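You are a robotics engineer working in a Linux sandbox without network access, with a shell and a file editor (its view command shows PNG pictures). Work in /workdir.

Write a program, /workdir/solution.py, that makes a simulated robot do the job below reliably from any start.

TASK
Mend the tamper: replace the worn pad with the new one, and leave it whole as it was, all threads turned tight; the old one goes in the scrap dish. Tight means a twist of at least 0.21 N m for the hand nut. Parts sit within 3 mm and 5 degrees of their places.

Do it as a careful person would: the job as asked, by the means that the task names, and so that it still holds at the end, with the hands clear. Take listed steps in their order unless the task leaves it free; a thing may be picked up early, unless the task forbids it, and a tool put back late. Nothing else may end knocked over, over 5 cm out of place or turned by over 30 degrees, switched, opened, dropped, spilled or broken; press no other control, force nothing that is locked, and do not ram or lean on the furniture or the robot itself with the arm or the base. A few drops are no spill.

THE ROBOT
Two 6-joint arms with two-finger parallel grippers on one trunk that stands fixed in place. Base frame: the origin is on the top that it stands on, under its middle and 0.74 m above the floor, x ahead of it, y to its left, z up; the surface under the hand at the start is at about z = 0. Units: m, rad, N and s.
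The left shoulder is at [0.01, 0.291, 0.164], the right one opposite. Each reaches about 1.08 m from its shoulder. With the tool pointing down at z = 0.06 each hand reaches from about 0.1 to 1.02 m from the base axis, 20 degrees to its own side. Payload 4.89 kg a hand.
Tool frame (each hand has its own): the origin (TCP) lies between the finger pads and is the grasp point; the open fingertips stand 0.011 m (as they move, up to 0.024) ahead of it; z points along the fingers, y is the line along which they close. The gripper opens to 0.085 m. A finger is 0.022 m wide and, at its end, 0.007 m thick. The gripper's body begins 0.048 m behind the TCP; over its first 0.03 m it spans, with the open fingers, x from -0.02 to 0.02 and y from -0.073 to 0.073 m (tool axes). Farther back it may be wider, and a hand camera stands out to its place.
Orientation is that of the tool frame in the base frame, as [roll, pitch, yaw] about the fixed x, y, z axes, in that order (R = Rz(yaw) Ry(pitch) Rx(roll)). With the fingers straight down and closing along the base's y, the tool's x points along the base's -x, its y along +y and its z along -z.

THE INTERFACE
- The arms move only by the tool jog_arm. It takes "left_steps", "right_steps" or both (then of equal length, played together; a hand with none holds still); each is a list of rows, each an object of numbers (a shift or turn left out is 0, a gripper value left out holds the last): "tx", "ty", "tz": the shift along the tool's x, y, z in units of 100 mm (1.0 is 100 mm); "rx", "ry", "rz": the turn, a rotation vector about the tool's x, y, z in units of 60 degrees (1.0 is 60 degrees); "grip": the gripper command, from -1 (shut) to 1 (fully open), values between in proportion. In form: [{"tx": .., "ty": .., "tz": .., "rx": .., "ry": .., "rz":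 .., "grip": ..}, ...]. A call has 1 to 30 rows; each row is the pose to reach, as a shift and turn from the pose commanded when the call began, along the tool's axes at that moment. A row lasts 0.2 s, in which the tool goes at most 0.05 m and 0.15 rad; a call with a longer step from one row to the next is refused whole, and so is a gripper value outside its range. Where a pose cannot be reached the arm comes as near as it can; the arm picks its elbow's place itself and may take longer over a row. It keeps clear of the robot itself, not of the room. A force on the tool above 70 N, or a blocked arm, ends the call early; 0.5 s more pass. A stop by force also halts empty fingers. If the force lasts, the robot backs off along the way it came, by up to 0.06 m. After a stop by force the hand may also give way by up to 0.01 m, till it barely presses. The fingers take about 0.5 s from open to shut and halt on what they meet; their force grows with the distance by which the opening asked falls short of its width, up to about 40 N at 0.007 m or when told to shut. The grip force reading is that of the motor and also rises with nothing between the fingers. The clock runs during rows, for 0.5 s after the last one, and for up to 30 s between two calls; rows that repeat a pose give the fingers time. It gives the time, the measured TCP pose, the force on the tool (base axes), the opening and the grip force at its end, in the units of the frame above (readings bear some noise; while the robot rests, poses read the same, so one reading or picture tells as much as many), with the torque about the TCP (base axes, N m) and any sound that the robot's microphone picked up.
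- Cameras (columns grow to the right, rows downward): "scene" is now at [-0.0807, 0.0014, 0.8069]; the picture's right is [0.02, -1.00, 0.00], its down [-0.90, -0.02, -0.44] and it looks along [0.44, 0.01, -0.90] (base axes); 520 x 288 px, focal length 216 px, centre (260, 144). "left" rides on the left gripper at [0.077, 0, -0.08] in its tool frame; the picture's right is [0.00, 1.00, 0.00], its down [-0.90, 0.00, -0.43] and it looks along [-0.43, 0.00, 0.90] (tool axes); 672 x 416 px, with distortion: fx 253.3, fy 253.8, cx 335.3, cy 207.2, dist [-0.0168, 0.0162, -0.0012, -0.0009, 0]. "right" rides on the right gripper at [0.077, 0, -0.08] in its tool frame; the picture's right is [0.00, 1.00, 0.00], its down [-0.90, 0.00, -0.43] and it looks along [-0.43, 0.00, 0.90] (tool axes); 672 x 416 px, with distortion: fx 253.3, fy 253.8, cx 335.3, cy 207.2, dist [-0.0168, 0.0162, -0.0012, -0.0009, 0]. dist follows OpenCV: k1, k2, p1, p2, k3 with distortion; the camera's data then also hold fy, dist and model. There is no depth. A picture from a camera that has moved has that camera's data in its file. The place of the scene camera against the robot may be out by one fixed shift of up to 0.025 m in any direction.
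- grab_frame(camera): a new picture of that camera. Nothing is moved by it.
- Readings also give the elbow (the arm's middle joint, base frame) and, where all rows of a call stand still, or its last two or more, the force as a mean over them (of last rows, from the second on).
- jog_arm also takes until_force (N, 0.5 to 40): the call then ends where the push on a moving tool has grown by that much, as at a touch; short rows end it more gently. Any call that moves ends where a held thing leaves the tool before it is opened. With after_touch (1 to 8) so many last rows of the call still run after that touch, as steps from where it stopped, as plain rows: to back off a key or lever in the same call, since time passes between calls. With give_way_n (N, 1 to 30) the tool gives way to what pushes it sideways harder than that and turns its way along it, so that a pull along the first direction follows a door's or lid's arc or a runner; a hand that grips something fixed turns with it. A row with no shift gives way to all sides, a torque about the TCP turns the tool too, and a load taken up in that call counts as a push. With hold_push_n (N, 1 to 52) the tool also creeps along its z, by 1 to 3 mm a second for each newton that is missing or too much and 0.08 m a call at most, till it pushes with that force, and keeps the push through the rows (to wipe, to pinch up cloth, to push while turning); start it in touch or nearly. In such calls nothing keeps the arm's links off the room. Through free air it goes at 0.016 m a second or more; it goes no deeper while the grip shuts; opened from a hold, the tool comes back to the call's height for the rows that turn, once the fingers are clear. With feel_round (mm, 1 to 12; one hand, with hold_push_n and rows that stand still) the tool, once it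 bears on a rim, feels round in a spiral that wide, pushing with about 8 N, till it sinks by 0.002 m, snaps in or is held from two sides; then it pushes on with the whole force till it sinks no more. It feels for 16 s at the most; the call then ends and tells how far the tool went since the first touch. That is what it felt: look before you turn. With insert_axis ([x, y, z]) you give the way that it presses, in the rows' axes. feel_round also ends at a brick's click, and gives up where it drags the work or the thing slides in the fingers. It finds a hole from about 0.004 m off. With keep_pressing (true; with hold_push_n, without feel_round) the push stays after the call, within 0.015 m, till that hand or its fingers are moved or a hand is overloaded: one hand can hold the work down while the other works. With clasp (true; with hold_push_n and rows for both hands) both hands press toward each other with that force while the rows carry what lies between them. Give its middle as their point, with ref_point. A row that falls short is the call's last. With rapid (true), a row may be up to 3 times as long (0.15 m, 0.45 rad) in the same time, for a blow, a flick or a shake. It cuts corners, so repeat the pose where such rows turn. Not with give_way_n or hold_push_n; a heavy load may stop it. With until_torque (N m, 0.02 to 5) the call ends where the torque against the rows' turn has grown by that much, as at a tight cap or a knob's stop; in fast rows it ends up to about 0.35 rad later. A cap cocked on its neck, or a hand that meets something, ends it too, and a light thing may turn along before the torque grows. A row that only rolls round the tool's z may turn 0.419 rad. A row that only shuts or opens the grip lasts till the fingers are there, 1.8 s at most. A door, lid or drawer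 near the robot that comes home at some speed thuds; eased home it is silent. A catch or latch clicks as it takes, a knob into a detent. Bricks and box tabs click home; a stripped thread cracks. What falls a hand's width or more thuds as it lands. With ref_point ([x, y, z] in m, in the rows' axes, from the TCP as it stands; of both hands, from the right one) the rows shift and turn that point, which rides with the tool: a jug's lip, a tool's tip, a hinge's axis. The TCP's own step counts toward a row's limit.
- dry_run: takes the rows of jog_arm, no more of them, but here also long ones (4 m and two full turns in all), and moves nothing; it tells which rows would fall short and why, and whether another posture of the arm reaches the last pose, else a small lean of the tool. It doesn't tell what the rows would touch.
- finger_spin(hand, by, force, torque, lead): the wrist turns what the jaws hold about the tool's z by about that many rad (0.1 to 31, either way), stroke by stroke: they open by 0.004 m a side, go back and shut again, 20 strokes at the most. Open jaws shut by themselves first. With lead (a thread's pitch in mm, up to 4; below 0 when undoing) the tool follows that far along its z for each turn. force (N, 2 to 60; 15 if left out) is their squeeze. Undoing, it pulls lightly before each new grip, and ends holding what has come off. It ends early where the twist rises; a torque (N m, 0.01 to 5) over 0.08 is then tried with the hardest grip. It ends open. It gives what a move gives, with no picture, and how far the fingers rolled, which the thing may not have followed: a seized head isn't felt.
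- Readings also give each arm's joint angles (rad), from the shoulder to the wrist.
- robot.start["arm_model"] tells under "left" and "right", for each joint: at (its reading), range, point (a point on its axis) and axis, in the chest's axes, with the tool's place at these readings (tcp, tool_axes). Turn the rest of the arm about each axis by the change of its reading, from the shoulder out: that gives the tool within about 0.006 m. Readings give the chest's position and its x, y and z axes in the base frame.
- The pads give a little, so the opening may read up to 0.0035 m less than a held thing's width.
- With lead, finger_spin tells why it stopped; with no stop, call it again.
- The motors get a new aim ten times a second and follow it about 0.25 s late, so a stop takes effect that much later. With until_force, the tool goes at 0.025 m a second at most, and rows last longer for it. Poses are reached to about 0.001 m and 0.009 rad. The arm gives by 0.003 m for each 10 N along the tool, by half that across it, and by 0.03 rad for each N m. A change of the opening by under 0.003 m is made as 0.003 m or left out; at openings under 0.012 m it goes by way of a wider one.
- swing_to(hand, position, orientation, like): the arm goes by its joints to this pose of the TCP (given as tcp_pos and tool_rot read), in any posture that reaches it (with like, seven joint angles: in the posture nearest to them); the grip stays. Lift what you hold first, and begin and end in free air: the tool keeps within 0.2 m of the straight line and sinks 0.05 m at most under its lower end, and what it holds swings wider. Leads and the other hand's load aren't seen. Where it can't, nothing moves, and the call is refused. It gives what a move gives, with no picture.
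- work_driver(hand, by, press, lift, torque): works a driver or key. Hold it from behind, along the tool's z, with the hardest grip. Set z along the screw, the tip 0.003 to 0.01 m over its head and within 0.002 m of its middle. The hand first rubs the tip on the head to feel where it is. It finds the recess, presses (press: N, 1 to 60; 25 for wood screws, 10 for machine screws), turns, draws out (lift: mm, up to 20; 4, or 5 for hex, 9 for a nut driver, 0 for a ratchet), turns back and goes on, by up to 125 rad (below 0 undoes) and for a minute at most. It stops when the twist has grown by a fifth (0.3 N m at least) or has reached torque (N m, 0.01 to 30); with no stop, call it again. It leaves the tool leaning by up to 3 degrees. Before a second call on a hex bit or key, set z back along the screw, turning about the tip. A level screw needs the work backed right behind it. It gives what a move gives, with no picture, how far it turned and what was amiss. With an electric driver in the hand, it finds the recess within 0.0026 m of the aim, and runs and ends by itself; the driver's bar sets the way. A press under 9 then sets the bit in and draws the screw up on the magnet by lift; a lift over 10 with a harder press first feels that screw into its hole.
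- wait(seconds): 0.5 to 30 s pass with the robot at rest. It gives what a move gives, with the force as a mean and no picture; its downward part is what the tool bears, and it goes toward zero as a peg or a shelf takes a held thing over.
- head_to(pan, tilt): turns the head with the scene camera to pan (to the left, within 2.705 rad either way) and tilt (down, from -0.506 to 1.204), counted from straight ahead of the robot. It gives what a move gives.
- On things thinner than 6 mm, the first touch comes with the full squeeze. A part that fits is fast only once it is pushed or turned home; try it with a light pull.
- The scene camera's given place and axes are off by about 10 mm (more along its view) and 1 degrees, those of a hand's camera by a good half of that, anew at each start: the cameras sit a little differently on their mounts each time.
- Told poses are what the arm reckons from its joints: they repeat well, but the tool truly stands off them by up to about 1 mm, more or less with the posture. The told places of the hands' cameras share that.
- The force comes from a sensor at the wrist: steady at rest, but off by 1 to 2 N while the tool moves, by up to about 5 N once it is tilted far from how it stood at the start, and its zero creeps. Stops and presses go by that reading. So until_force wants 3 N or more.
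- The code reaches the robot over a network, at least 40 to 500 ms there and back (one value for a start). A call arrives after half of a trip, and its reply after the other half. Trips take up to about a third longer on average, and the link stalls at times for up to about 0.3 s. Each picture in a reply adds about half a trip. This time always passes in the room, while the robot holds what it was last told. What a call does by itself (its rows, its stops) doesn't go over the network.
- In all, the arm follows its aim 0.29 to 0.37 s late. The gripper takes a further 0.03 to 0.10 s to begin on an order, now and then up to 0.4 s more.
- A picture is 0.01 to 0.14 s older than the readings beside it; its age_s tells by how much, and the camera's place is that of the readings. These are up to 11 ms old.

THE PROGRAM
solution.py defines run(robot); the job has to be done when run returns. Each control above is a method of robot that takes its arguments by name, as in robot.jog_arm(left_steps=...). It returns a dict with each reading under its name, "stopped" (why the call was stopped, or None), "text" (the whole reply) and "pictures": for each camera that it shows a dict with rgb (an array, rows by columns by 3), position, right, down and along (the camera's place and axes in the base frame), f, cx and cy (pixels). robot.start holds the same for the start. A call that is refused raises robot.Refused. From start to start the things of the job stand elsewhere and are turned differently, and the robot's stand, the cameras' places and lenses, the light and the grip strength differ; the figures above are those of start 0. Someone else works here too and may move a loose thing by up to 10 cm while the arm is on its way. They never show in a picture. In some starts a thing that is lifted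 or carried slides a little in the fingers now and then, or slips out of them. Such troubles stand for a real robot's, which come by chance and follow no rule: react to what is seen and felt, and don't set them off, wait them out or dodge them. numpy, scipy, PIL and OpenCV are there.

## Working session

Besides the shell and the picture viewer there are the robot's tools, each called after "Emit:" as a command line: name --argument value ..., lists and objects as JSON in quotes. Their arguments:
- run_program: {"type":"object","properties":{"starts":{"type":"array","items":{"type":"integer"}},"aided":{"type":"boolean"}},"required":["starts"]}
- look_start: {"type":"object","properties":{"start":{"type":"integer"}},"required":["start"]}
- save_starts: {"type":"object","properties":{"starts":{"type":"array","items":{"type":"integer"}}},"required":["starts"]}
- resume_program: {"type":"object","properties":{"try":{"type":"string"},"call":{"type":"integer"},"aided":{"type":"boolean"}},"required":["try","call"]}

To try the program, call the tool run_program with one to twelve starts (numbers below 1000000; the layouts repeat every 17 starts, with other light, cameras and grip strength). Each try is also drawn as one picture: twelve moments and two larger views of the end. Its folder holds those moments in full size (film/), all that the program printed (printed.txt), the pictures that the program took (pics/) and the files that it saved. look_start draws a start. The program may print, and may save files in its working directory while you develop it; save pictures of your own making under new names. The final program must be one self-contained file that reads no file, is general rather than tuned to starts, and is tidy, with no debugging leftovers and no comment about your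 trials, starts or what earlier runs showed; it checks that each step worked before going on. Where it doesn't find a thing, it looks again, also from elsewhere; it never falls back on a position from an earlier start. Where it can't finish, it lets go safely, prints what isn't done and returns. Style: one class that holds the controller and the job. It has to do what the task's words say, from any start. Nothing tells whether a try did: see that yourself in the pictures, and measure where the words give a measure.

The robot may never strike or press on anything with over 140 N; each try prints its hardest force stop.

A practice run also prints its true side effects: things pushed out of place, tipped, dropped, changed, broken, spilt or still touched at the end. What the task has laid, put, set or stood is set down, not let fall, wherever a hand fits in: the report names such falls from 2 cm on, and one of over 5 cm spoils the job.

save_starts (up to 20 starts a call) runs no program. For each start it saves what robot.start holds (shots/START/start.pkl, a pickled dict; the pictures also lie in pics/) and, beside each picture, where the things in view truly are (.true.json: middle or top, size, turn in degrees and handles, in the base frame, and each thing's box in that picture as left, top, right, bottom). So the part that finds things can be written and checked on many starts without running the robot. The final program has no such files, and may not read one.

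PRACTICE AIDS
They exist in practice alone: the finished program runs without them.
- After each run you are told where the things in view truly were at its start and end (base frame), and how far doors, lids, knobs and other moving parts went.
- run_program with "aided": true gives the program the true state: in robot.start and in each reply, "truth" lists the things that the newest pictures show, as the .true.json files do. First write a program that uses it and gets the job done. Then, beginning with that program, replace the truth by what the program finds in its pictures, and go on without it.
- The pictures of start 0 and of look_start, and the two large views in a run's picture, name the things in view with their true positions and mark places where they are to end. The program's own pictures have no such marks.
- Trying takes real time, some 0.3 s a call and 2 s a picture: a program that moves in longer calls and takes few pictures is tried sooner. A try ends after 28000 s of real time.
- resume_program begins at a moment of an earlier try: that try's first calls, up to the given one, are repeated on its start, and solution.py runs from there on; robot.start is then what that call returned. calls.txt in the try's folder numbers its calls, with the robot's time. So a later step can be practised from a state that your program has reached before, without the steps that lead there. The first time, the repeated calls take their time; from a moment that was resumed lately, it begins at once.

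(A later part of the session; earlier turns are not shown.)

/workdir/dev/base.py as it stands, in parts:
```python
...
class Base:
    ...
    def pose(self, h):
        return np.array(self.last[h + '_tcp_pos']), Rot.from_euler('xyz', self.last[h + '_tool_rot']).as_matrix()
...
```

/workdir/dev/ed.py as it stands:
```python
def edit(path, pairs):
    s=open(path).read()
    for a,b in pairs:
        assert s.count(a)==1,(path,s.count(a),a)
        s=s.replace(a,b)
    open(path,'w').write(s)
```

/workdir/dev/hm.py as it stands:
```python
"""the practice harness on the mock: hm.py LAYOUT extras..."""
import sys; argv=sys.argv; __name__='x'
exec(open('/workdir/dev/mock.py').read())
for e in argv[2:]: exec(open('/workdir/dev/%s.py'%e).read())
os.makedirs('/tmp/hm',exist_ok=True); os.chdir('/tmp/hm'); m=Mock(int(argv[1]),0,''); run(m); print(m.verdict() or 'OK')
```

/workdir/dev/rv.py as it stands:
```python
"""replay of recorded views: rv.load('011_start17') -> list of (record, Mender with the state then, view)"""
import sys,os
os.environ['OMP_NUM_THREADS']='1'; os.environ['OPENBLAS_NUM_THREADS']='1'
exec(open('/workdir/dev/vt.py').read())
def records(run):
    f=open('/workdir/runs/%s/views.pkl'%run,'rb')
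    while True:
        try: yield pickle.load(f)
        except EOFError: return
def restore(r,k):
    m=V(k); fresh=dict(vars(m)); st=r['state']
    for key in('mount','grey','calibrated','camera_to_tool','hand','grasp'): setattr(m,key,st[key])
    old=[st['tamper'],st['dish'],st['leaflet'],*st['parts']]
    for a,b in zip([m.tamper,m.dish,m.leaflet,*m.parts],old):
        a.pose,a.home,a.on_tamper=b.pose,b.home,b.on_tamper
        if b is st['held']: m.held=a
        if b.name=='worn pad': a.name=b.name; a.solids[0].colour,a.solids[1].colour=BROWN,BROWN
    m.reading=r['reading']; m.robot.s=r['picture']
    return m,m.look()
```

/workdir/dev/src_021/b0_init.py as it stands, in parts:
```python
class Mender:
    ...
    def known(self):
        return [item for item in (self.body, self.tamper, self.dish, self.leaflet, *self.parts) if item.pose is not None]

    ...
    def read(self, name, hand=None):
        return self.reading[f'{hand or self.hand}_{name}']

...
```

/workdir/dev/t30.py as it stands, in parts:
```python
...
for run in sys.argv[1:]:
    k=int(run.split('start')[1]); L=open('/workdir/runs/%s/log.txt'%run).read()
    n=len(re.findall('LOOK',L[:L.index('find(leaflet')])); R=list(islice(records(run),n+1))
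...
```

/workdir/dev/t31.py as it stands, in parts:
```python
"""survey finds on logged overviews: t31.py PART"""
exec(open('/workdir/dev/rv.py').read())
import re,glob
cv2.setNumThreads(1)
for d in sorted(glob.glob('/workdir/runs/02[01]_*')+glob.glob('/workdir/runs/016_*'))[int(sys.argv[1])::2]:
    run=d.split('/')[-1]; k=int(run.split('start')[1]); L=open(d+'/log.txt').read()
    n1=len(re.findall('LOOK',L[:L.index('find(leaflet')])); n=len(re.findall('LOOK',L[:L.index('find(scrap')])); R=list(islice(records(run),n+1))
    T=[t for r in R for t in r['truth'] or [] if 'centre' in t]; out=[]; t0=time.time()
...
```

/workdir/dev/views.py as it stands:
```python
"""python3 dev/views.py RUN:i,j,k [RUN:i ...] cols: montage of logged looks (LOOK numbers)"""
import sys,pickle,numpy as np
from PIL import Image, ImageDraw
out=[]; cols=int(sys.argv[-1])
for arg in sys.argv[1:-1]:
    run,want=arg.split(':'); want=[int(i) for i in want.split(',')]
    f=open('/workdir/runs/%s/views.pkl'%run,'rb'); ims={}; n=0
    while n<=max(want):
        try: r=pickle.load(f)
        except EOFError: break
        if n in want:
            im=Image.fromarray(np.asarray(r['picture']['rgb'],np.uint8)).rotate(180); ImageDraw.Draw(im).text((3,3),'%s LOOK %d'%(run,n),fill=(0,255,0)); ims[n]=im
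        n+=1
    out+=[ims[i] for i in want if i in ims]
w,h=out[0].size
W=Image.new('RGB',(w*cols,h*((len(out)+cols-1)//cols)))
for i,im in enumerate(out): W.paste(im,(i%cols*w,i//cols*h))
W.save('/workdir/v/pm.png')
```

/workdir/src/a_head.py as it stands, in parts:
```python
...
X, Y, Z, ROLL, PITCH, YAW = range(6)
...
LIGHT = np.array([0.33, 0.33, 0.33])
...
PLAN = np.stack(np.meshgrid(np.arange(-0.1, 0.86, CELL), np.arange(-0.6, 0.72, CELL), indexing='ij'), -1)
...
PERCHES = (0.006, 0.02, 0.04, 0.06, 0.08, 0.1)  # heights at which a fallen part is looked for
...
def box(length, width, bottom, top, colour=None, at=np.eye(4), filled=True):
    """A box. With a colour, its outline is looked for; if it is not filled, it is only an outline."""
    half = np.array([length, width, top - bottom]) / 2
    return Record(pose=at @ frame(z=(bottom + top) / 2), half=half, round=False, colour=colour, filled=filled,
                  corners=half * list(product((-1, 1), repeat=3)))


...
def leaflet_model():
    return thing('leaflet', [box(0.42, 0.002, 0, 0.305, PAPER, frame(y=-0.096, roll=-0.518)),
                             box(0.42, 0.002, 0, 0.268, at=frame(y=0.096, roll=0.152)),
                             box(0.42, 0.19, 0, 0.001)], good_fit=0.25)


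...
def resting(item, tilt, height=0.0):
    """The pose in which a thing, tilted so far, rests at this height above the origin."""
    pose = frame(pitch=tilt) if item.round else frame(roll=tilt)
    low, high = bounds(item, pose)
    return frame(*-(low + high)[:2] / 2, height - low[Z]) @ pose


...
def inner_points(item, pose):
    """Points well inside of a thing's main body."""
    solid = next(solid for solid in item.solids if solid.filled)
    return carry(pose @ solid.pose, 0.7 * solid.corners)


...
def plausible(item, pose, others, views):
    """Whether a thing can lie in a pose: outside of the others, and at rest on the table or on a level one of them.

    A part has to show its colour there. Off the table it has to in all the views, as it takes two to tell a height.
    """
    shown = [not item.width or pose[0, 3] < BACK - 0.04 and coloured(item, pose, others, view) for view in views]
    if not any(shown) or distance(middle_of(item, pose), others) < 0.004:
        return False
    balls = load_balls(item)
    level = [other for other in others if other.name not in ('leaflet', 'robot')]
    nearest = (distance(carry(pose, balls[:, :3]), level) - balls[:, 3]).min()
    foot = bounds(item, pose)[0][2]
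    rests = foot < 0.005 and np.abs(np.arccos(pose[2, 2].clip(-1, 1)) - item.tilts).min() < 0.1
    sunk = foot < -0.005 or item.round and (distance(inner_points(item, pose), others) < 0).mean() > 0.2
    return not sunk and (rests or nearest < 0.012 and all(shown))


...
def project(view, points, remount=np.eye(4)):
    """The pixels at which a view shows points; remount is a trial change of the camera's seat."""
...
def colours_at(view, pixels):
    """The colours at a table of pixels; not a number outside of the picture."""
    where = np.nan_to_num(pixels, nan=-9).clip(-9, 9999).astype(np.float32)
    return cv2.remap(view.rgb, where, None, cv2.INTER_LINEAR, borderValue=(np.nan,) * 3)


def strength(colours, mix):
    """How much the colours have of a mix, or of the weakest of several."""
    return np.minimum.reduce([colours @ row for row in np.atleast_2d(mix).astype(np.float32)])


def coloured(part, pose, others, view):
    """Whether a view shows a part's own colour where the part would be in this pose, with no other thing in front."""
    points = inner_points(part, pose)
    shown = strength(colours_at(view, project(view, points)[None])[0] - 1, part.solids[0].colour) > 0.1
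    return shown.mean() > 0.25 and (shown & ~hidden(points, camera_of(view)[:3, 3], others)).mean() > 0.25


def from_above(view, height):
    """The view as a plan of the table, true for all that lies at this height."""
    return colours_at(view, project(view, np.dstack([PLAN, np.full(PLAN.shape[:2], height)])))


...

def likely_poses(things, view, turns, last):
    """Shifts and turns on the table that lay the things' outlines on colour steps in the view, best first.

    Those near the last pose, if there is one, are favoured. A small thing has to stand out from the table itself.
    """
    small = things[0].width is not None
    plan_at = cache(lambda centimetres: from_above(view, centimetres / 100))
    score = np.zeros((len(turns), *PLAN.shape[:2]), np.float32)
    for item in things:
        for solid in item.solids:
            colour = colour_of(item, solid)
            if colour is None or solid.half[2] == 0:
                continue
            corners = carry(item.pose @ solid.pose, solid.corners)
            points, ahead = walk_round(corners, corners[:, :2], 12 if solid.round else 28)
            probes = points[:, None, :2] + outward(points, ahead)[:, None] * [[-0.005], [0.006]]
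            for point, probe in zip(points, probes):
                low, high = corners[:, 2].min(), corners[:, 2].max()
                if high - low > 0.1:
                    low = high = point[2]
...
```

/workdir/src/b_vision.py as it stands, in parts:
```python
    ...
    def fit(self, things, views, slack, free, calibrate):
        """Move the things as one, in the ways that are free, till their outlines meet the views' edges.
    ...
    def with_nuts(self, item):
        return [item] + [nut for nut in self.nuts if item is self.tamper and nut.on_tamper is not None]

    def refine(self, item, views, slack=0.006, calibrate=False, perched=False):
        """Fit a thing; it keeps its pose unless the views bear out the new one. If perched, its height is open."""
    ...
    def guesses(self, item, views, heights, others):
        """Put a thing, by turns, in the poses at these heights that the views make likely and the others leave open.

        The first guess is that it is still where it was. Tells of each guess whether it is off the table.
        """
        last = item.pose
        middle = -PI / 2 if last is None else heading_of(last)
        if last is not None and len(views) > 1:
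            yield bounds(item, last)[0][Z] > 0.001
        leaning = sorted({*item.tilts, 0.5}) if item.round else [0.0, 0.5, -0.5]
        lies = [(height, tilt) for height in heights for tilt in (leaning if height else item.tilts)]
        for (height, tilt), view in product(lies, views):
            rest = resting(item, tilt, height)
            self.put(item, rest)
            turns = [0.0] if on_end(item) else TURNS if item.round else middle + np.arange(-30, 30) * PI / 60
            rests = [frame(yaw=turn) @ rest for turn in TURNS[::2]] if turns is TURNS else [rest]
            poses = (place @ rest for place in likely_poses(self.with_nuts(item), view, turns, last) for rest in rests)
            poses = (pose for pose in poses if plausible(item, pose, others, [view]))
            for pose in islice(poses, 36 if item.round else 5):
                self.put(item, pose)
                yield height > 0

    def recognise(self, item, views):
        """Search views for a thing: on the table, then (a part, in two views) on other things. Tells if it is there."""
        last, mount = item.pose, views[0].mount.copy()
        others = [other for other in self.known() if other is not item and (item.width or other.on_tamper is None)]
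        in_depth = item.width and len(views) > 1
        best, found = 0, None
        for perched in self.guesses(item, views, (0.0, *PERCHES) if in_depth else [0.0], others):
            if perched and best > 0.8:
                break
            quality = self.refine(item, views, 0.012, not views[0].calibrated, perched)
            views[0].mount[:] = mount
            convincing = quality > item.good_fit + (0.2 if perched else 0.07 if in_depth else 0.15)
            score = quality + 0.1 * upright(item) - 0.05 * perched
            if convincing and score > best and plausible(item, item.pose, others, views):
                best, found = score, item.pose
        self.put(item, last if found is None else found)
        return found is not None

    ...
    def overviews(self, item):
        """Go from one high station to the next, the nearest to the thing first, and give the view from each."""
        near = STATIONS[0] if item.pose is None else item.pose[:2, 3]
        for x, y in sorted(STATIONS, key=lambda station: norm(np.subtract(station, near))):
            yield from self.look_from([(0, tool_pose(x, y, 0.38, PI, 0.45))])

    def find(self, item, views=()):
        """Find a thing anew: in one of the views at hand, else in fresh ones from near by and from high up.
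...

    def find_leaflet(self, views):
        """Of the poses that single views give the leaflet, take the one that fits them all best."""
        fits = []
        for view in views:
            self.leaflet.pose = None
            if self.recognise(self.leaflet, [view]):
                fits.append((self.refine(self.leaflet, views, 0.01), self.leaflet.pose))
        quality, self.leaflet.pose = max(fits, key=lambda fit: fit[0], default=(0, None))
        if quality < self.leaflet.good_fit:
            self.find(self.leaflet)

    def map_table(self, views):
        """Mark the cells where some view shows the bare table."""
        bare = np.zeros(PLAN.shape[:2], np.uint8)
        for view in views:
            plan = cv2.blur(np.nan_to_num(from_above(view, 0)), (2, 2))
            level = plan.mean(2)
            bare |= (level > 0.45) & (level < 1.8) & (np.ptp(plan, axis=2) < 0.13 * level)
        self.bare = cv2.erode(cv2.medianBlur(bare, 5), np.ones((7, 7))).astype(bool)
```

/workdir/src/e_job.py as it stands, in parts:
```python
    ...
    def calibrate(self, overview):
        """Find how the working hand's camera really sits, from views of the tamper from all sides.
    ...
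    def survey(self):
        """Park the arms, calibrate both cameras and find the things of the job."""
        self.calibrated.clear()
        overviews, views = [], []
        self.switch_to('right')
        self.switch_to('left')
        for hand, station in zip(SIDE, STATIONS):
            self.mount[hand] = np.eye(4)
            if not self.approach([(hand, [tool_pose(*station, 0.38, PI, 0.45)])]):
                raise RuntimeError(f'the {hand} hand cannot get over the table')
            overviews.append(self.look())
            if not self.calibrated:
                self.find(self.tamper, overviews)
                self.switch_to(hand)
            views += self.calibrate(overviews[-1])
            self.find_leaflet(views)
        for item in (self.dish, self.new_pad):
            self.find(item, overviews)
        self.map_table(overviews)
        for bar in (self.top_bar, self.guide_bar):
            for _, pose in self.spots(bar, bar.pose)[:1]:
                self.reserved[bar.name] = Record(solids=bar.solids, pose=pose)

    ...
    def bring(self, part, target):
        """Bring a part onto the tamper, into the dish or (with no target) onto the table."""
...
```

View /workdir/v/pm.png

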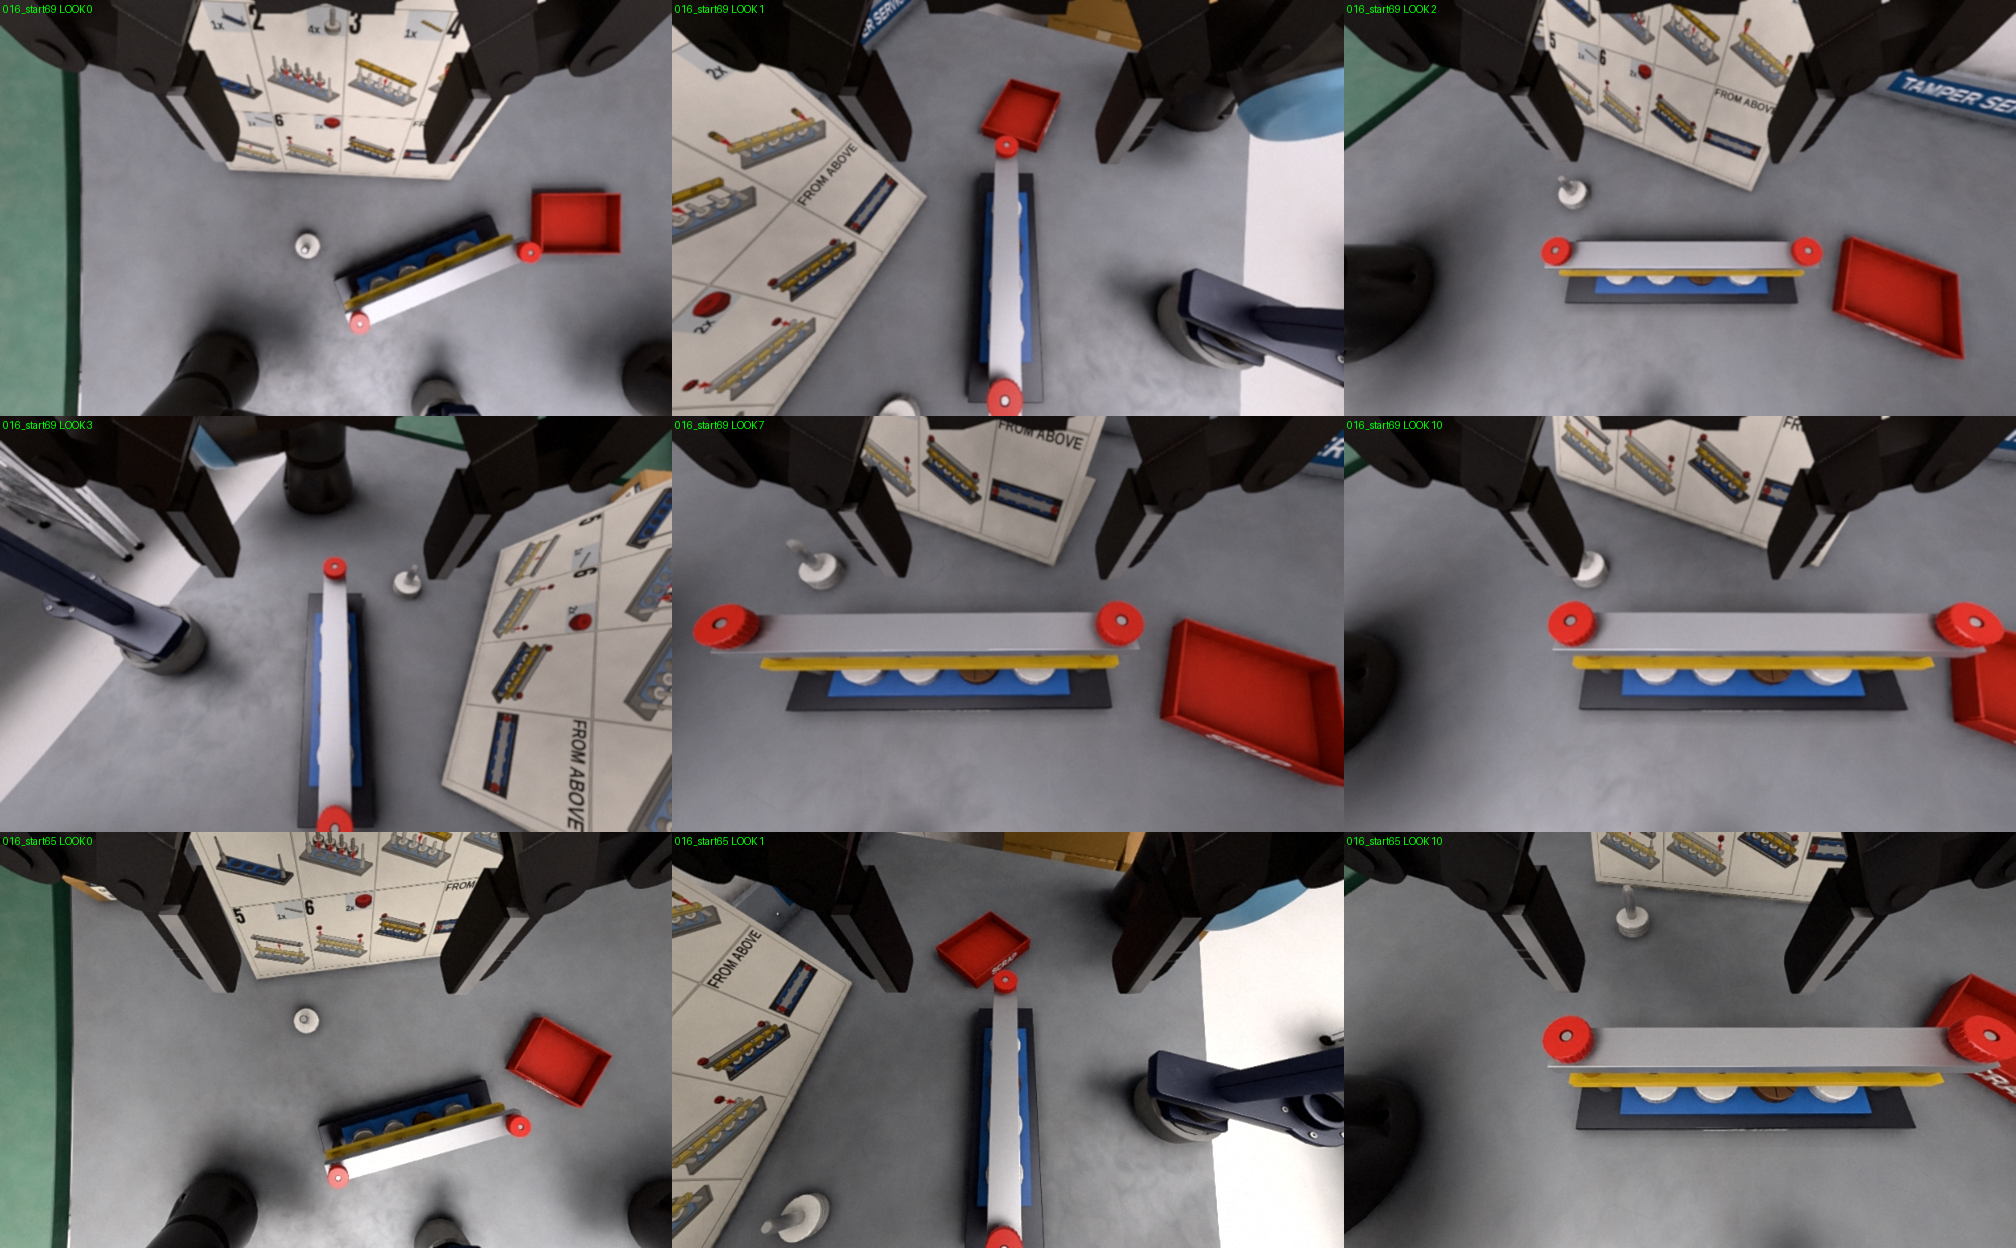

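```bash
cd /workdir && cp -r src dev/src_022a && python3 - <<'E'
exec(open('dev/ed.py').read())
edit('src/a_head.py',[
("""def likely_poses(things, view, turns, last):
    \"\"\"Shifts and turns on the table that lay the things' outlines on colour steps in the view, best first.
""","""def likely_poses(things, views, turns, last):
    \"\"\"Shifts and turns on the table that lay the things' outlines on colour steps in the views, best first.
"""),
("""    plan_at = cache(lambda centimetres: from_above(view, centimetres / 100))
    score = np.zeros((len(turns), *PLAN.shape[:2]), np.float32)
    for item in things:
        for solid in item.solids:
""","""    score = np.zeros((len(turns), *PLAN.shape[:2]), np.float32)
    for view in views:
        plan_at = cache(lambda centimetres: from_above(view, centimetres / 100))
        for item, solid in ((item, solid) for item in things for solid in item.solids):
"""),
])
edit('src/b_vision.py',[
("""        for (height, tilt), view in product(lies, views):
""","""        for (height, tilt), group in product(lies, zip(views) if item.width else [views]):
"""),
("likely_poses(self.with_nuts(item), view, turns, last)","likely_poses(self.with_nuts(item), group, turns, last)"),
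("plausible(item, pose, others, [view]))","plausible(item, pose, others, group))"),
])
E
python3 dev/build.py
cat > dev/t32.py <<'E'
"""leaflet on all views: t32.py PART KERNEL"""
exec(open('/workdir/dev/rv.py').read())
import re,glob
cv2.setNumThreads(1)
K=int(sys.argv[2])
ds=sorted(glob.glob('/workdir/runs/02[01]_*')+glob.glob('/workdir/runs/016_*'))[int(sys.argv[1])::2]
for d in ds:
    run=d.split('/')[-1]; k=int(run.split('start')[1]); L=open(d+'/log.txt').read()
    n1=len(re.findall('LOOK',L[:L.index('find(leaflet')])); R=list(islice(records(run),n1+1))
    T=[t for r in R for t in r['truth'] or [] if 'leaflet' in t['name']][0]; out=[]; t0=time.time()
    m,_=restore(R[n1],k); views=[]; m.leaflet.pose=None
    for r in R[:n1]:
        _,v=restore(r,k); v.mount=m.mount[r['state']['hand']]; v.calibrated=True; views.append(v)
        if K: v.rgb=cv2.morphologyEx(v.rgb,cv2.MORPH_CLOSE,np.ones((K,K)))
    others=[m.body,m.tamper]
    for _ in m.guesses(m.leaflet,views,[0.0],others):
        e0=1000*norm(m.leaflet.pose[:2,3]-T['centre'][:2])
        q=m.fit([m.leaflet],views,0.012,[X,Y,YAW],False)
        out.append('%3.0f>%3.0f:%.2f'%(e0,1000*norm(m.leaflet.pose[:2,3]-T['centre'][:2]),q))
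    print(run,' '.join(out),'%.0fs'%(time.time()-t0),flush=True)
E
(timeout 280 python3 dev/t32.py 0 5 > /tmp/a.txt 2>&1 & timeout 280 python3 dev/t32.py 1 5 > /tmp/b.txt 2>&1; wait; cat /tmp/a.txt /tmp/b.txt)
```

```text
1468 lines
016_start53   4>  3:0.35  60> 61:0.03  32> 30:0.06  92> 93:0.07  68> 66:0.04 4s
016_start59   6>  5:0.67 401>399:0.02 364>364:0.03 438>434:0.01  64> 55:0.02 4s
016_start61   4>  3:0.34  38> 32:0.04  70> 72:0.03  63> 63:0.03 103>104:0.08 4s
016_start63   5>  4:0.68  36> 37:0.07  71> 63:0.02  29> 30:0.05 103> 96:0.06 4s
016_start66   6>  5:0.40 246>242:0.05 208>211:0.05  61> 58:0.04 287>299:0.06 4s
016_start69   3>  4:0.50  69> 63:0.04  37> 35:0.05  32> 36:0.06  63> 50:0.04 4s
020_start83   4>  3:0.40  32> 28:0.03  70> 65:0.03 235>233:0.04 286>290:0.04 4s
020_start85   4>  3:0.36  56> 54:0.03  31> 26:0.05 101> 88:0.05  69> 64:0.04 4s
020_start87   4>  3:0.31  32> 28:0.03  64> 56:0.04  32> 30:0.04  96> 91:0.06 4s
020_start89   5>  5:0.40  61> 65:0.04  97> 94:0.07  32> 23:0.02 150>147:0.05 4s
020_start91   3>  3:0.67  35> 34:0.03  71> 66:0.03 265>260:0.03  46> 49:0.02 4s
020_start93   5>  5:0.50 330>343:0.06  60> 68:0.02 292>299:0.04 254>244:0.04 5s
021_start100   4>  2:0.43  53> 45:0.05  95> 93:0.07  34> 32:0.06 208>200:0.06 4s
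021_start102   4>  2:0.51  56> 54:0.01  98> 97:0.05  31> 32:0.06 303>310:0.04 4s
021_start104   4>  4:0.31  32> 27:0.04  72> 71:0.03  53> 51:0.03 112>123:0.07 5s
021_start106   5>  4:0.39  33> 35:0.05  65> 78:0.05 101> 96:0.06 150>142:0.05 5s
021_start96   5>  3:0.35  61> 61:0.04  31> 21:0.01  93> 93:0.03  64> 66:0.02 4s
021_start98   8>  6:0.51 390>388:0.01 389>388:0.01 397>393:0.01 318>318:0.03 5s
016_start57   4>  4:0.63  35> 35:0.05  71> 76:0.07  30> 25:0.01 263>271:0.02 4s
016_start60   6>  4:0.60 432>425:0.01 471>471:0.00  37> 36:0.02  75> 87:0.02 4s
016_start62   5>  6:0.29  33> 33:0.05  73> 65:0.06  44> 48:0.04 117>121:0.02 4s
016_start65   6>  3:0.51  44> 46:0.08 329>325:0.03 252>254:-0.00 327>313:0.02 4s
016_start68   7>  5:0.42  35> 33:0.03  68> 67:0.04  32> 32:0.03 109> 94:0.05 4s
016_start70   4>  3:0.33  56> 53:0.04  32> 31:0.04  92> 93:0.08  68> 65:0.03 4s
020_start84   9>  5:0.49 319>315:0.05  65> 77:0.06 341>346:0.05 362>369:0.01 4s
020_start86   3>  2:0.44  57> 56:0.05  93> 93:0.08  32> 32:0.03 245>251:0.00 4s
020_start88   4>  4:0.42  68> 69:0.08 108> 95:0.11  32> 38:0.05  33> 33:0.05 4s
020_start90   4>  3:0.58  59> 37:-0.00  52> 50:0.04  99>102:0.04 204>209:0.04 4s
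020_start92   5>  5:0.50  71> 70:0.04  38> 30:0.04  43> 39:0.02 251>248:0.03 4s
020_start94   6>  3:0.56 450>454:0.01  67> 56:0.03 416>407:0.05 352>341:0.04 5s
021_start101   5>  2:0.55 313>296:0.03  60> 65:0.02 347>341:0.01 332>316:0.03 5s
021_start103   3>  3:0.67  69> 71:0.06  33> 31:0.05  32> 30:0.07 101> 92:0.04 5s
021_start105   3>  3:0.49  48> 32:0.01  92> 94:0.12  33> 29:0.04 144>134:0.03 5s
021_start95   4>  3:0.54  70> 65:0.02  30> 27:0.02  39> 30:0.07  99>105:0.12 5s
021_start97   4>  4:0.70  32> 36:0.05  64> 57:0.04  37> 43:0.07  95> 94:0.05 5s
021_start99   8>  6:0.54 252>255:0.01  57> 51:0.06 250>254:0.00 262>267:0.02 5s
```

```bash
cd /workdir && python3 - <<'E'
exec(open('dev/ed.py').read())
s=open('src/b_vision.py').read()
a=s.index('    def find_leaflet'); b=s.index('    def map_table')
s=s[:a]+'''    def find_leaflet(self, views):
        """Find the leaflet in all the views together, with its printed lines wiped out; failing that, look further."""
        wiped = []
        for view in chain(views, self.overviews(self.leaflet)):
            rgb = cv2.morphologyEx(view.rgb, cv2.MORPH_CLOSE, np.ones((5, 5)))
            wiped.append(Record(**dict(vars(view), rgb=rgb)))
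            if len(wiped) >= len(views) and self.recognise(self.leaflet, wiped):
                return
        raise RuntimeError('the leaflet is nowhere to be seen')

'''+s[b:]
open('src/b_vision.py','w').write(s)
edit('src/a_head.py',[("box(0.42, 0.19, 0, 0.001)], good_fit=0.25)","box(0.42, 0.19, 0, 0.001)], good_fit=0.05)")])
edit('src/e_job.py',[("""        overviews, views = [], []
""","""        overviews = []
"""),("""            views += self.calibrate(overviews[-1])
            self.find_leaflet(views)
""","""            views = self.calibrate(overviews[-1])
            if self.leaflet.pose is None:
                self.find_leaflet(views)
""")])
E
python3 dev/build.py
(timeout 500 python3 dev/t31.py 0 > /tmp/t31_0.txt 2>&1 & timeout 500 python3 dev/t31.py 1 > /tmp/t31_1.txt 2>&1; wait; cat /tmp/t31_0.txt /tmp/t31_1.txt)
```

```text
1468 lines
016_start53 tamper 2; leaflet 3; scrap dish 0/4; new pad 0/3 12s
016_start59 tamper 4; leaflet 5; scrap dish 0/3; new pad -/- 12s
016_start61 tamper 6; leaflet 3; scrap dish 0/2; new pad 0/2 14s
016_start63 tamper 2; leaflet 4; scrap dish 0/-; new pad 0/1 13s
016_start66 tamper 5; leaflet 5; scrap dish 0/1; new pad 0/1 12s
016_start69 tamper 4; leaflet 4; scrap dish 0/3; new pad 0/2 14s
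020_start83 tamper 3; leaflet 3; scrap dish 0/0; new pad 0/2 12s
020_start85 tamper 2; leaflet 3; scrap dish 0/1; new pad -/- 12s
020_start87 tamper 11; leaflet 3; scrap dish -/0; new pad 0/1 12s
020_start89 tamper 5; leaflet 5; scrap dish 0/2; new pad 0/2 11s
020_start91 tamper 10; leaflet 3; scrap dish -/0; new pad 0/- 12s
020_start93 tamper 8; leaflet 5; scrap dish 0/2; new pad 0/- 12s
021_start100 tamper 3; leaflet 2; scrap dish 0/1; new pad 0/0 11s
021_start102 tamper 2; leaflet 2; scrap dish 0/2; new pad -/0 12s
021_start104 tamper 7; leaflet 4; scrap dish 0/2; new pad 0/2 11s
021_start106 tamper 8; leaflet 4; scrap dish 0/2; new pad 0/1 12s
021_start96 tamper 3; leaflet 3; scrap dish 0/1; new pad 0/1 12s
021_start98 tamper 11; leaflet 6; scrap dish 0/3; new pad 0/3 12s
016_start57 tamper 2; leaflet 4; scrap dish -/0; new pad 0/- 13s
016_start60 tamper 2; leaflet 4; scrap dish 0/2; new pad 0/1 14s
016_start62 tamper 3; leaflet 6; scrap dish 0/2; new pad 0/2 13s
016_start65 tamper 5; leaflet 3; scrap dish 0/1; new pad 0/1 13s
016_start68 tamper 7; leaflet 5; scrap dish 0/2; new pad 0/2 13s
016_start70 tamper 9; leaflet 3; scrap dish 0/1; new pad 0/0 12s
020_start84 tamper 7; leaflet 5; scrap dish 0/1; new pad 0/0 14s
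020_start86 tamper 14; leaflet 2; scrap dish 0/2; new pad 0/1 12s
020_start88 tamper 1; leaflet 4; scrap dish 0/1; new pad 0/0 12s
020_start90 tamper 4; leaflet 3; scrap dish 0/3; new pad 0/- 12s
020_start92 tamper 4; leaflet 5; scrap dish 0/3; new pad 0/2 12s
020_start94 tamper 6; leaflet 3; scrap dish 0/1; new pad 0/1 11s
021_start101 tamper 6; leaflet 2; scrap dish 0/2; new pad 0/2 12s
021_start103 tamper 7; leaflet 3; scrap dish 0/1; new pad 0/1 12s
021_start105 tamper 8; leaflet 3; scrap dish 0/2; new pad 0/1 13s
021_start95 tamper 3; leaflet 3; scrap dish 0/2; new pad 0/2 12s
021_start97 tamper 5; leaflet 4; scrap dish 0/-; new pad 0/1 12s
021_start99 tamper 6; leaflet 6; scrap dish 0/3; new pad 0/1 12s
```

```bash
cd /workdir && for r in 016_start59 020_start85; do grep -n -A14 "find(new pad" runs/$r/log.txt | head -24 | cut -c1-170; echo; done; python3 dev/views.py 016_start59:0,13 020_start85:0,13 2
```

```text
135: 145.4  find(new pad, [view view])
136- 145.4   recognise(new pad, [view]) -> True <0.1959 0.4076 0.0000 h-0.0 t0.0>
137: 145.4  find(new pad, [view view]) -> None <0.1959 0.4076 0.0000 h-0.0 t0.0>
138- 145.4 CALL 84
139- 145.4 bring(hand nut, None)
140- 145.4  reach_for(hand nut, None)
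141- 145.4   approach(<generator object Mender)
142- 145.4    in_reach([43]) -> True
143- 165.9   .. -> [<0.3907 0.1296 0.2400 h-103.0 t0.0> <0.3907 0.1296 0.1280 h-103.0 t0.0>] right <0.3905 0.1309 0.2395 h-103.1 t0.2> F [-0.5, 0.0, -0.3] T -0.02 g 0.085
144- 167.3   set_gap(0.048) -> None right <0.3904 0.1309 0.2395 h-103.0 t0.2> F [-0.6, -0.1, -0.1] T -0.02 g 0.0483
145- 167.3   LOOK 26 call 89 leaflet d(-2.7 -2.4 0.0) y0.3 t0
146- 167.3   refine(tamper, [view]) -> 0.7795 <0.2615 0.0909 0.0000 h-163.1 t0.0>
147- 169.5   move(<0.3907 0.1301 0.1620 h-103.1 t0.0>) -> False right <0.3906 0.1291 0.1614 h-103.0 t0.1> F [-0.1, -0.2, 0.6] T 0.0 g 0.0483
148- 169.5   LOOK 27 call 91 leaflet d(-2.7 -2.4 0.0) y0.3 t0
149- 169.5   refine(tamper, [view view], 0.002) -> 0.7884 <0.2614 0.0905 0.0000 h-163.1 t0.0>
150- 174.5   settle(<0.3906 0.1297 0.1620 h-103.1 t0.0>) -> None right <0.3910 0.1294 0.1617 h-103.0 t0.1> F [0.0, 0.1, 0.5] T -0.01 g 0.0483
151- 177.1   rise(-0.0337, 0.01, until_force=8) -> False right <0.3902 0.1292 0.1272 h-103.0 t0.1> F [-0.1, 0.3, 0.5] T 0.0 g 0.0483
--
524: 745.9   find(new pad, [])
525- 745.9    approach(<generator object Mender)
526- 745.9     in_reach([3]) -> True
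527- 748.7    .. -> [<0.3108 0.1062 0.2600 h60.0 t0.0>] right <0.3105 0.1062 0.2595 h60.0 t0.1> F [-0.9, -0.1, -0.5] T -0.02 g 0.032
528- 748.7    LOOK 54 call 366 new pad d(-34.4 164.4 0.5) y0.0 t0; guide bar d(2.0 -6.0 -0.0) y3.1 t0; worn pad d(-6.7 1.8 0.5) y0.0 t0; leaflet d(-2.7 -2.4 0.0) y0.3 t0
529- 748.7    approach(<generator object Mender)

129: 123.2  find(new pad, [view view])
130- 123.2   recognise(new pad, [view]) -> False None
131- 123.2   recognise(new pad, [view]) -> False None
132- 123.2   approach(<generator object Mender)
133- 123.2    park()
134- 143.9    in_reach([12]) -> True
135- 147.7   .. -> [<0.4200 0.2000 0.3800 h-0.0 t25.8>] left <0.4204 0.1994 0.3800 h-0.1 t26.1> F [-1.4, 0.4, 0.6] T 0.04 g 0.0853
136- 147.7   LOOK 23 call 79 pad d(-171.8 205.7 -14.5) y0.0 t0
137- 147.7   approach(<generator object Mender)
138- 147.7    in_reach([6]) -> True
139- 150.8   .. -> [<0.3200 0.0000 0.3800 h-0.0 t25.8>] left <0.3196 0.0003 0.3798 h-0.1 t26.1> F [-1.3, 0.8, 0.0] T 0.04 g 0.0853
140- 150.8   LOOK 24 call 82 pad d(-171.8 205.7 -14.5) y0.0 t0
141- 150.8   recognise(new pad, [view view]) -> True <0.1389 0.3055 0.0000 h-0.0 t0.0>
142- 150.8   approach(<generator object Mender)
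143- 150.8    park()
--
152: 171.2  find(new pad, [view view]) -> None <0.1390 0.3056 0.0000 h-0.0 t0.0>
153- 171.2 CALL 89
154- 171.2 bring(hand nut, None)
155- 171.2  reach_for(hand nut, None)
156- 171.2   approach(<generator object Mender)
157- 171.2    in_reach([22]) -> True
158- 186.1   .. -> [<0.3352 0.1446 0.2400 h-89.8 t0.0> <0.3352 0.1446 0.1280 h-89.8 t0.0>] right <0.3366 0.1444 0.2404 h-90.0 t0.2> F [-0.3, 0.1, -0.5] T -0.02 g 0.0853
159- 187.5   set_gap(0.048) -> None right <0.3365 0.1445 0.2403 h-90.0 t0.1> F [-0.4, 0.1, -0.3] T -0.03 g 0.0484
```

View /workdir/v/pm.png

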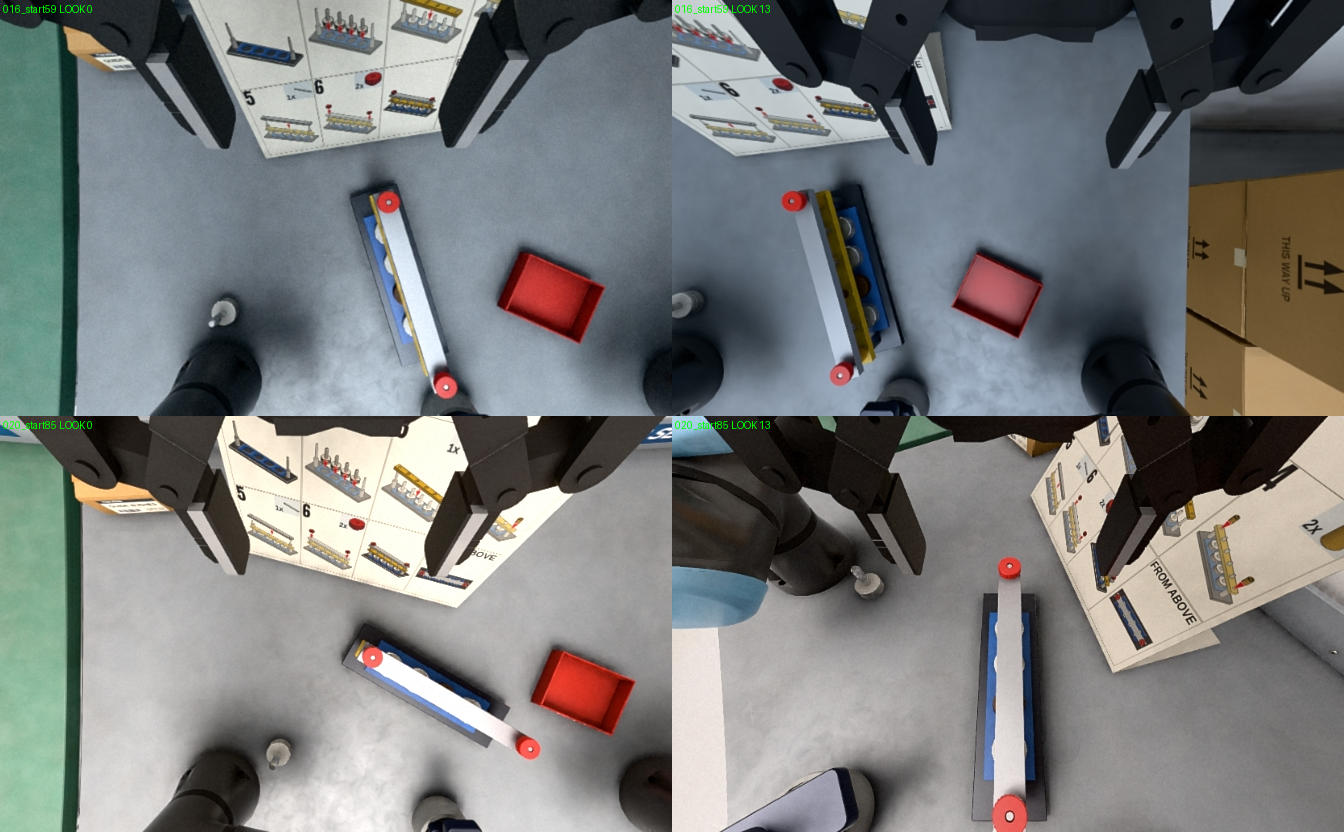

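```bash
cd /workdir && cat dev/t27.py; sed -n 141,152p runs/020_start85/log.txt | cut -c1-150; cat > dev/t33.py <<'E'
"""why a part is (not) found in single views: t33.py RUN:i,j"""
exec(open('/workdir/dev/rv.py').read())
import re
for arg in sys.argv[1:]:
    run,idx=arg.split(':'); idx=[int(i) for i in idx.split(',')]
    k=int(run.split('start')[1]); L=open('/workdir/runs/%s/log.txt'%run).read()
    n=len(re.findall('LOOK',L[:L.index('bring(')])); R=list(islice(records(run),max(n,*idx)+1))
    m,_=restore(R[n],k); was=m.new_pad.pose.copy()
    for i in idx:
        _,v=restore(R[i],k); v.mount=m.mount[R[i]['state']['hand']]; v.calibrated=True
        m.new_pad.pose=None; others=m.known(); m.new_pad.pose=was.copy()
        pts=inner_points(m.new_pad,was); s=strength(colours_at(v,project(v,pts)[None])[0]-1,LIGHT)
        q=m.refine(m.new_pad,[v],0.012)
        m.new_pad.pose=resting(m.new_pad,0)
        ranks=[j for j,p in enumerate(likely_poses([m.new_pad],[v],[0.0],None)) if norm((p-was)[:2,3])<.012]
        print(run,i,'q %.2f'%q,'level',np.round(np.nanpercentile(s,[25,50,75]),2),'coloured',coloured(m.new_pad,was,others,v),'rank',ranks)
E
python3 dev/t33.py 016_start59:0,1,2,3,4,13 020_start85:0,1,2,3,4,12,13,23,24,25,26
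```

```text
"""recognition on logged pairs with the current source: RUN:a,b:name ..."""
exec(open('/workdir/dev/rv.py').read())
ims=[]
for arg in sys.argv[1:]:
    run,pairs,name=arg.split(':'); k=int(run.split('start')[1]); R=list(records(run))
    for pair in pairs.split(';'):
        a,b=map(int,pair.split(',')); _,v1=restore(R[a],k); m,v2=restore(R[b],k); views=[v1,v2]
        p=[p for p in m.parts if p.name==name and p.on_tamper is None][0]; t0=time.time()
        ok=m.recognise(p,views)
        print(run,pair,ok,np.round(carry(p.pose,np.mean(bounds(p,np.eye(4)),0)[None])[0],4),'h%.0f t%.0f'%(np.degrees(heading_of(p.pose)),np.degrees(np.arccos(p.pose[2,2]))),'q%.2f'%m.agreement([p],views),'%.0fs'%(time.time()-t0),[(t['centre'],t['tilt']) for t in R[b]['truth'] or [] if t.get('tilt',0)>3],flush=True)
 150.8   recognise(new pad, [view view]) -> True <0.1389 0.3055 0.0000 h-0.0 t0.0>
 150.8   approach(<generator object Mender)
 150.8    park()
 162.5    in_reach([22]) -> True
 168.4   .. -> [<0.1389 0.3855 0.3000 h60.0 t0.0>] right <0.1387 0.3858 0.3000 h60.1 t0.1> F [0.5, 0.3, -0.7] T -0.02 g 0.0853
 168.4   LOOK 25 call 86 
 168.4   approach(<generator object Mender)
 168.4    in_reach([5]) -> True
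 171.2   .. -> [<0.1389 0.2255 0.3000 h60.0 t0.0>] right <0.1386 0.2255 0.2997 h60.1 t0.1> F [-1.1, 0.1, 0.0] T -0.01 g 0.0853
 171.2   LOOK 26 call 89 
 171.2   recognise(new pad, [view view]) -> True <0.1390 0.3056 0.0000 h-0.0 t0.0>
 171.2  find(new pad, [view view]) -> None <0.1390 0.3056 0.0000 h-0.0 t0.0>
016_start59 0 q 0.86 level [-0.32 -0.    0.08] coloured False rank []
016_start59 1 q 0.00 level [nan nan nan] coloured False rank []
016_start59 2 q 0.88 level [-0.41 -0.09  0.16] coloured True rank []
016_start59 3 q 0.79 level [-0.44 -0.01  0.1 ] coloured False rank []
016_start59 4 q 0.89 level [-0.31  0.03  0.2 ] coloured True rank [14]
016_start59 13 q 0.76 level [-0.48 -0.16 -0.04] coloured False rank []
020_start85 0 q 0.87 level [-0.26 -0.07 -0.03] coloured False rank []
020_start85 1 q 0.00 level [nan nan nan] coloured False rank []
020_start85 2 q 0.80 level [0.01 0.4  0.61] coloured True rank [0]
020_start85 3 q 0.47 level [0.15 0.5  0.53] coloured False rank [37]
020_start85 4 q 0.47 level [-0.69 -0.67 -0.14] coloured False rank [33]
020_start85 12 q 0.82 level [-0.33 -0.06  0.09] coloured False rank []
020_start85 13 q 0.86 level [-0.33 -0.07  0.07] coloured False rank []
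020_start85 23 q 0.81 level [-0.26 -0.07 -0.01] coloured False rank []
020_start85 24 q 0.86 level [0.01 0.29 0.47] coloured True rank [0]
020_start85 25 q 0.92 level [-0.09 -0.06  0.09] coloured False rank []
020_start85 26 q 0.80 level [-0.16 -0.02  0.15] coloured True rank []
numpy/lib/_nanfunctions_impl.py:1406: RuntimeWarning: All-NaN slice encountered
  return _nanquantile_unchecked(
```

```bash
cd /workdir && for f in dev/t2*.py dev/mock*.py dev/hm.py; do echo "$f: $(head -1 $f | cut -c1-160)"; done
```

```text
dev/t2.py: exec(open('/workdir/dev/vt.py').read())
dev/t20.py: """replay of a plain run's pictures (start 74)"""
dev/t21.py: exec(open('/workdir/dev/rv.py').read())
dev/t22.py: exec(open('/workdir/dev/rv.py').read())
dev/t23.py: __name__='x'
dev/t24.py: exec(open('/workdir/dev/rv.py').read())
dev/t25.py: exec(open('/workdir/dev/rv.py').read())
dev/t26.py: """agreement of a lost part put in its own place, in logged view pairs"""
dev/t27.py: """recognition on logged pairs with the current source: RUN:a,b:name ..."""
dev/t28.py: """guesses near a given place: RUN a,b name x,y"""
dev/t29.py: exec(open('/workdir/dev/rv.py').read())
dev/mock.py: """offline mock of the robot: kinematic, with a ray-cast picture. python3 dev/mock.py LAYOUT [seed] [trouble]"""
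dev/mock2.py: """single steps with a forced slip: mock2.py LAYOUTS STEPS TRIALS [seed]; steps 0-5 off, 6 worn, 7 new, 8-13 on"""
dev/hm.py: """the practice harness on the mock: hm.py LAYOUT extras..."""
```

```bash
cd /workdir && python3 - <<'E'
exec(open('dev/ed.py').read())
edit('src/a_head.py',[
("""def strength(colours, mix):
""","""def unshaded(view):
    \"\"\"A view with the shadows on the table lifted, so that a light part is brighter than the table's grey anywhere.\"\"\"
    shade = cv2.medianBlur((255 * view.rgb.mean(2).clip(0.6, 1)).astype(np.uint8), 101) / np.float32(255)
    return Record(**dict(vars(view), rgb=view.rgb / shade[..., None]))


def without_print(view):
    \"\"\"A view with thin dark lines wiped out.\"\"\"
    return Record(**dict(vars(view), rgb=cv2.morphologyEx(view.rgb, cv2.MORPH_CLOSE, np.ones((5, 5)))))


def strength(colours, mix):
"""),
])
edit('src/b_vision.py',[
("""            rgb = cv2.morphologyEx(view.rgb, cv2.MORPH_CLOSE, np.ones((5, 5)))
            wiped.append(Record(**dict(vars(view), rgb=rgb)))
""","""            wiped.append(without_print(view))
"""),
("""        \"\"\"Find the leaflet in all the views together, with its printed lines wiped out; failing that, look further.\"\"\"
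""","""        \"\"\"Find the leaflet, whose print looks like edges, in all the views together; failing that, look further.\"\"\"
"""),
("""        best, found = 0, None
        for perched in self.guesses(item, views, (0.0, *PERCHES) if in_depth else [0.0], others):
""","""        plain = [unshaded(view) for view in views] if item.width else views
        best, found = 0, None
        for perched in self.guesses(item, plain, (0.0, *PERCHES) if in_depth else [0.0], others):
"""),
("plausible(item, item.pose, others, views):","plausible(item, item.pose, others, plain):"),
])
E
python3 dev/build.py; sed -i 's/q=m.refine(m.new_pad,\[v\],0.012)/q=m.refine(m.new_pad,[v],0.012); v=unshaded(v); s=strength(colours_at(v,project(v,pts)[None])[0]-1,LIGHT)/' dev/t33.py; python3 dev/t33.py 016_start59:0,2,3,4,13 020_start85:0,2,3,4,12,13,23,24,25,26
```

```text
1479 lines
016_start59 0 q 0.86 level [-0.05  0.36  0.51] coloured True rank [0]
016_start59 2 q 0.88 level [-0.17  0.33  0.66] coloured True rank [0]
016_start59 3 q 0.79 level [-0.28  0.28  0.43] coloured True rank [0]
016_start59 4 q 0.89 level [0.   0.42 0.78] coloured True rank [0]
016_start59 13 q 0.76 level [-0.18  0.39  0.54] coloured True rank [5]
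020_start85 0 q 0.87 level [-0.09  0.09  0.2 ] coloured True rank [30]
020_start85 2 q 0.80 level [0.23 0.55 0.67] coloured True rank [0]
020_start85 3 q 0.47 level [0.18 0.69 0.76] coloured False rank []
020_start85 4 q 0.47 level [-0.68 -0.66 -0.14] coloured False rank [39]
020_start85 12 q 0.82 level [-0.11  0.3   0.41] coloured True rank [0]
020_start85 13 q 0.86 level [0.04 0.37 0.5 ] coloured True rank [0]
020_start85 23 q 0.81 level [-0.1   0.1   0.17] coloured True rank [29]
020_start85 24 q 0.86 level [0.11 0.43 0.57] coloured True rank [1]
020_start85 25 q 0.92 level [0.46 0.49 0.51] coloured True rank [0]
020_start85 26 q 0.80 level [0.25 0.36 0.49] coloured True rank [0]
```

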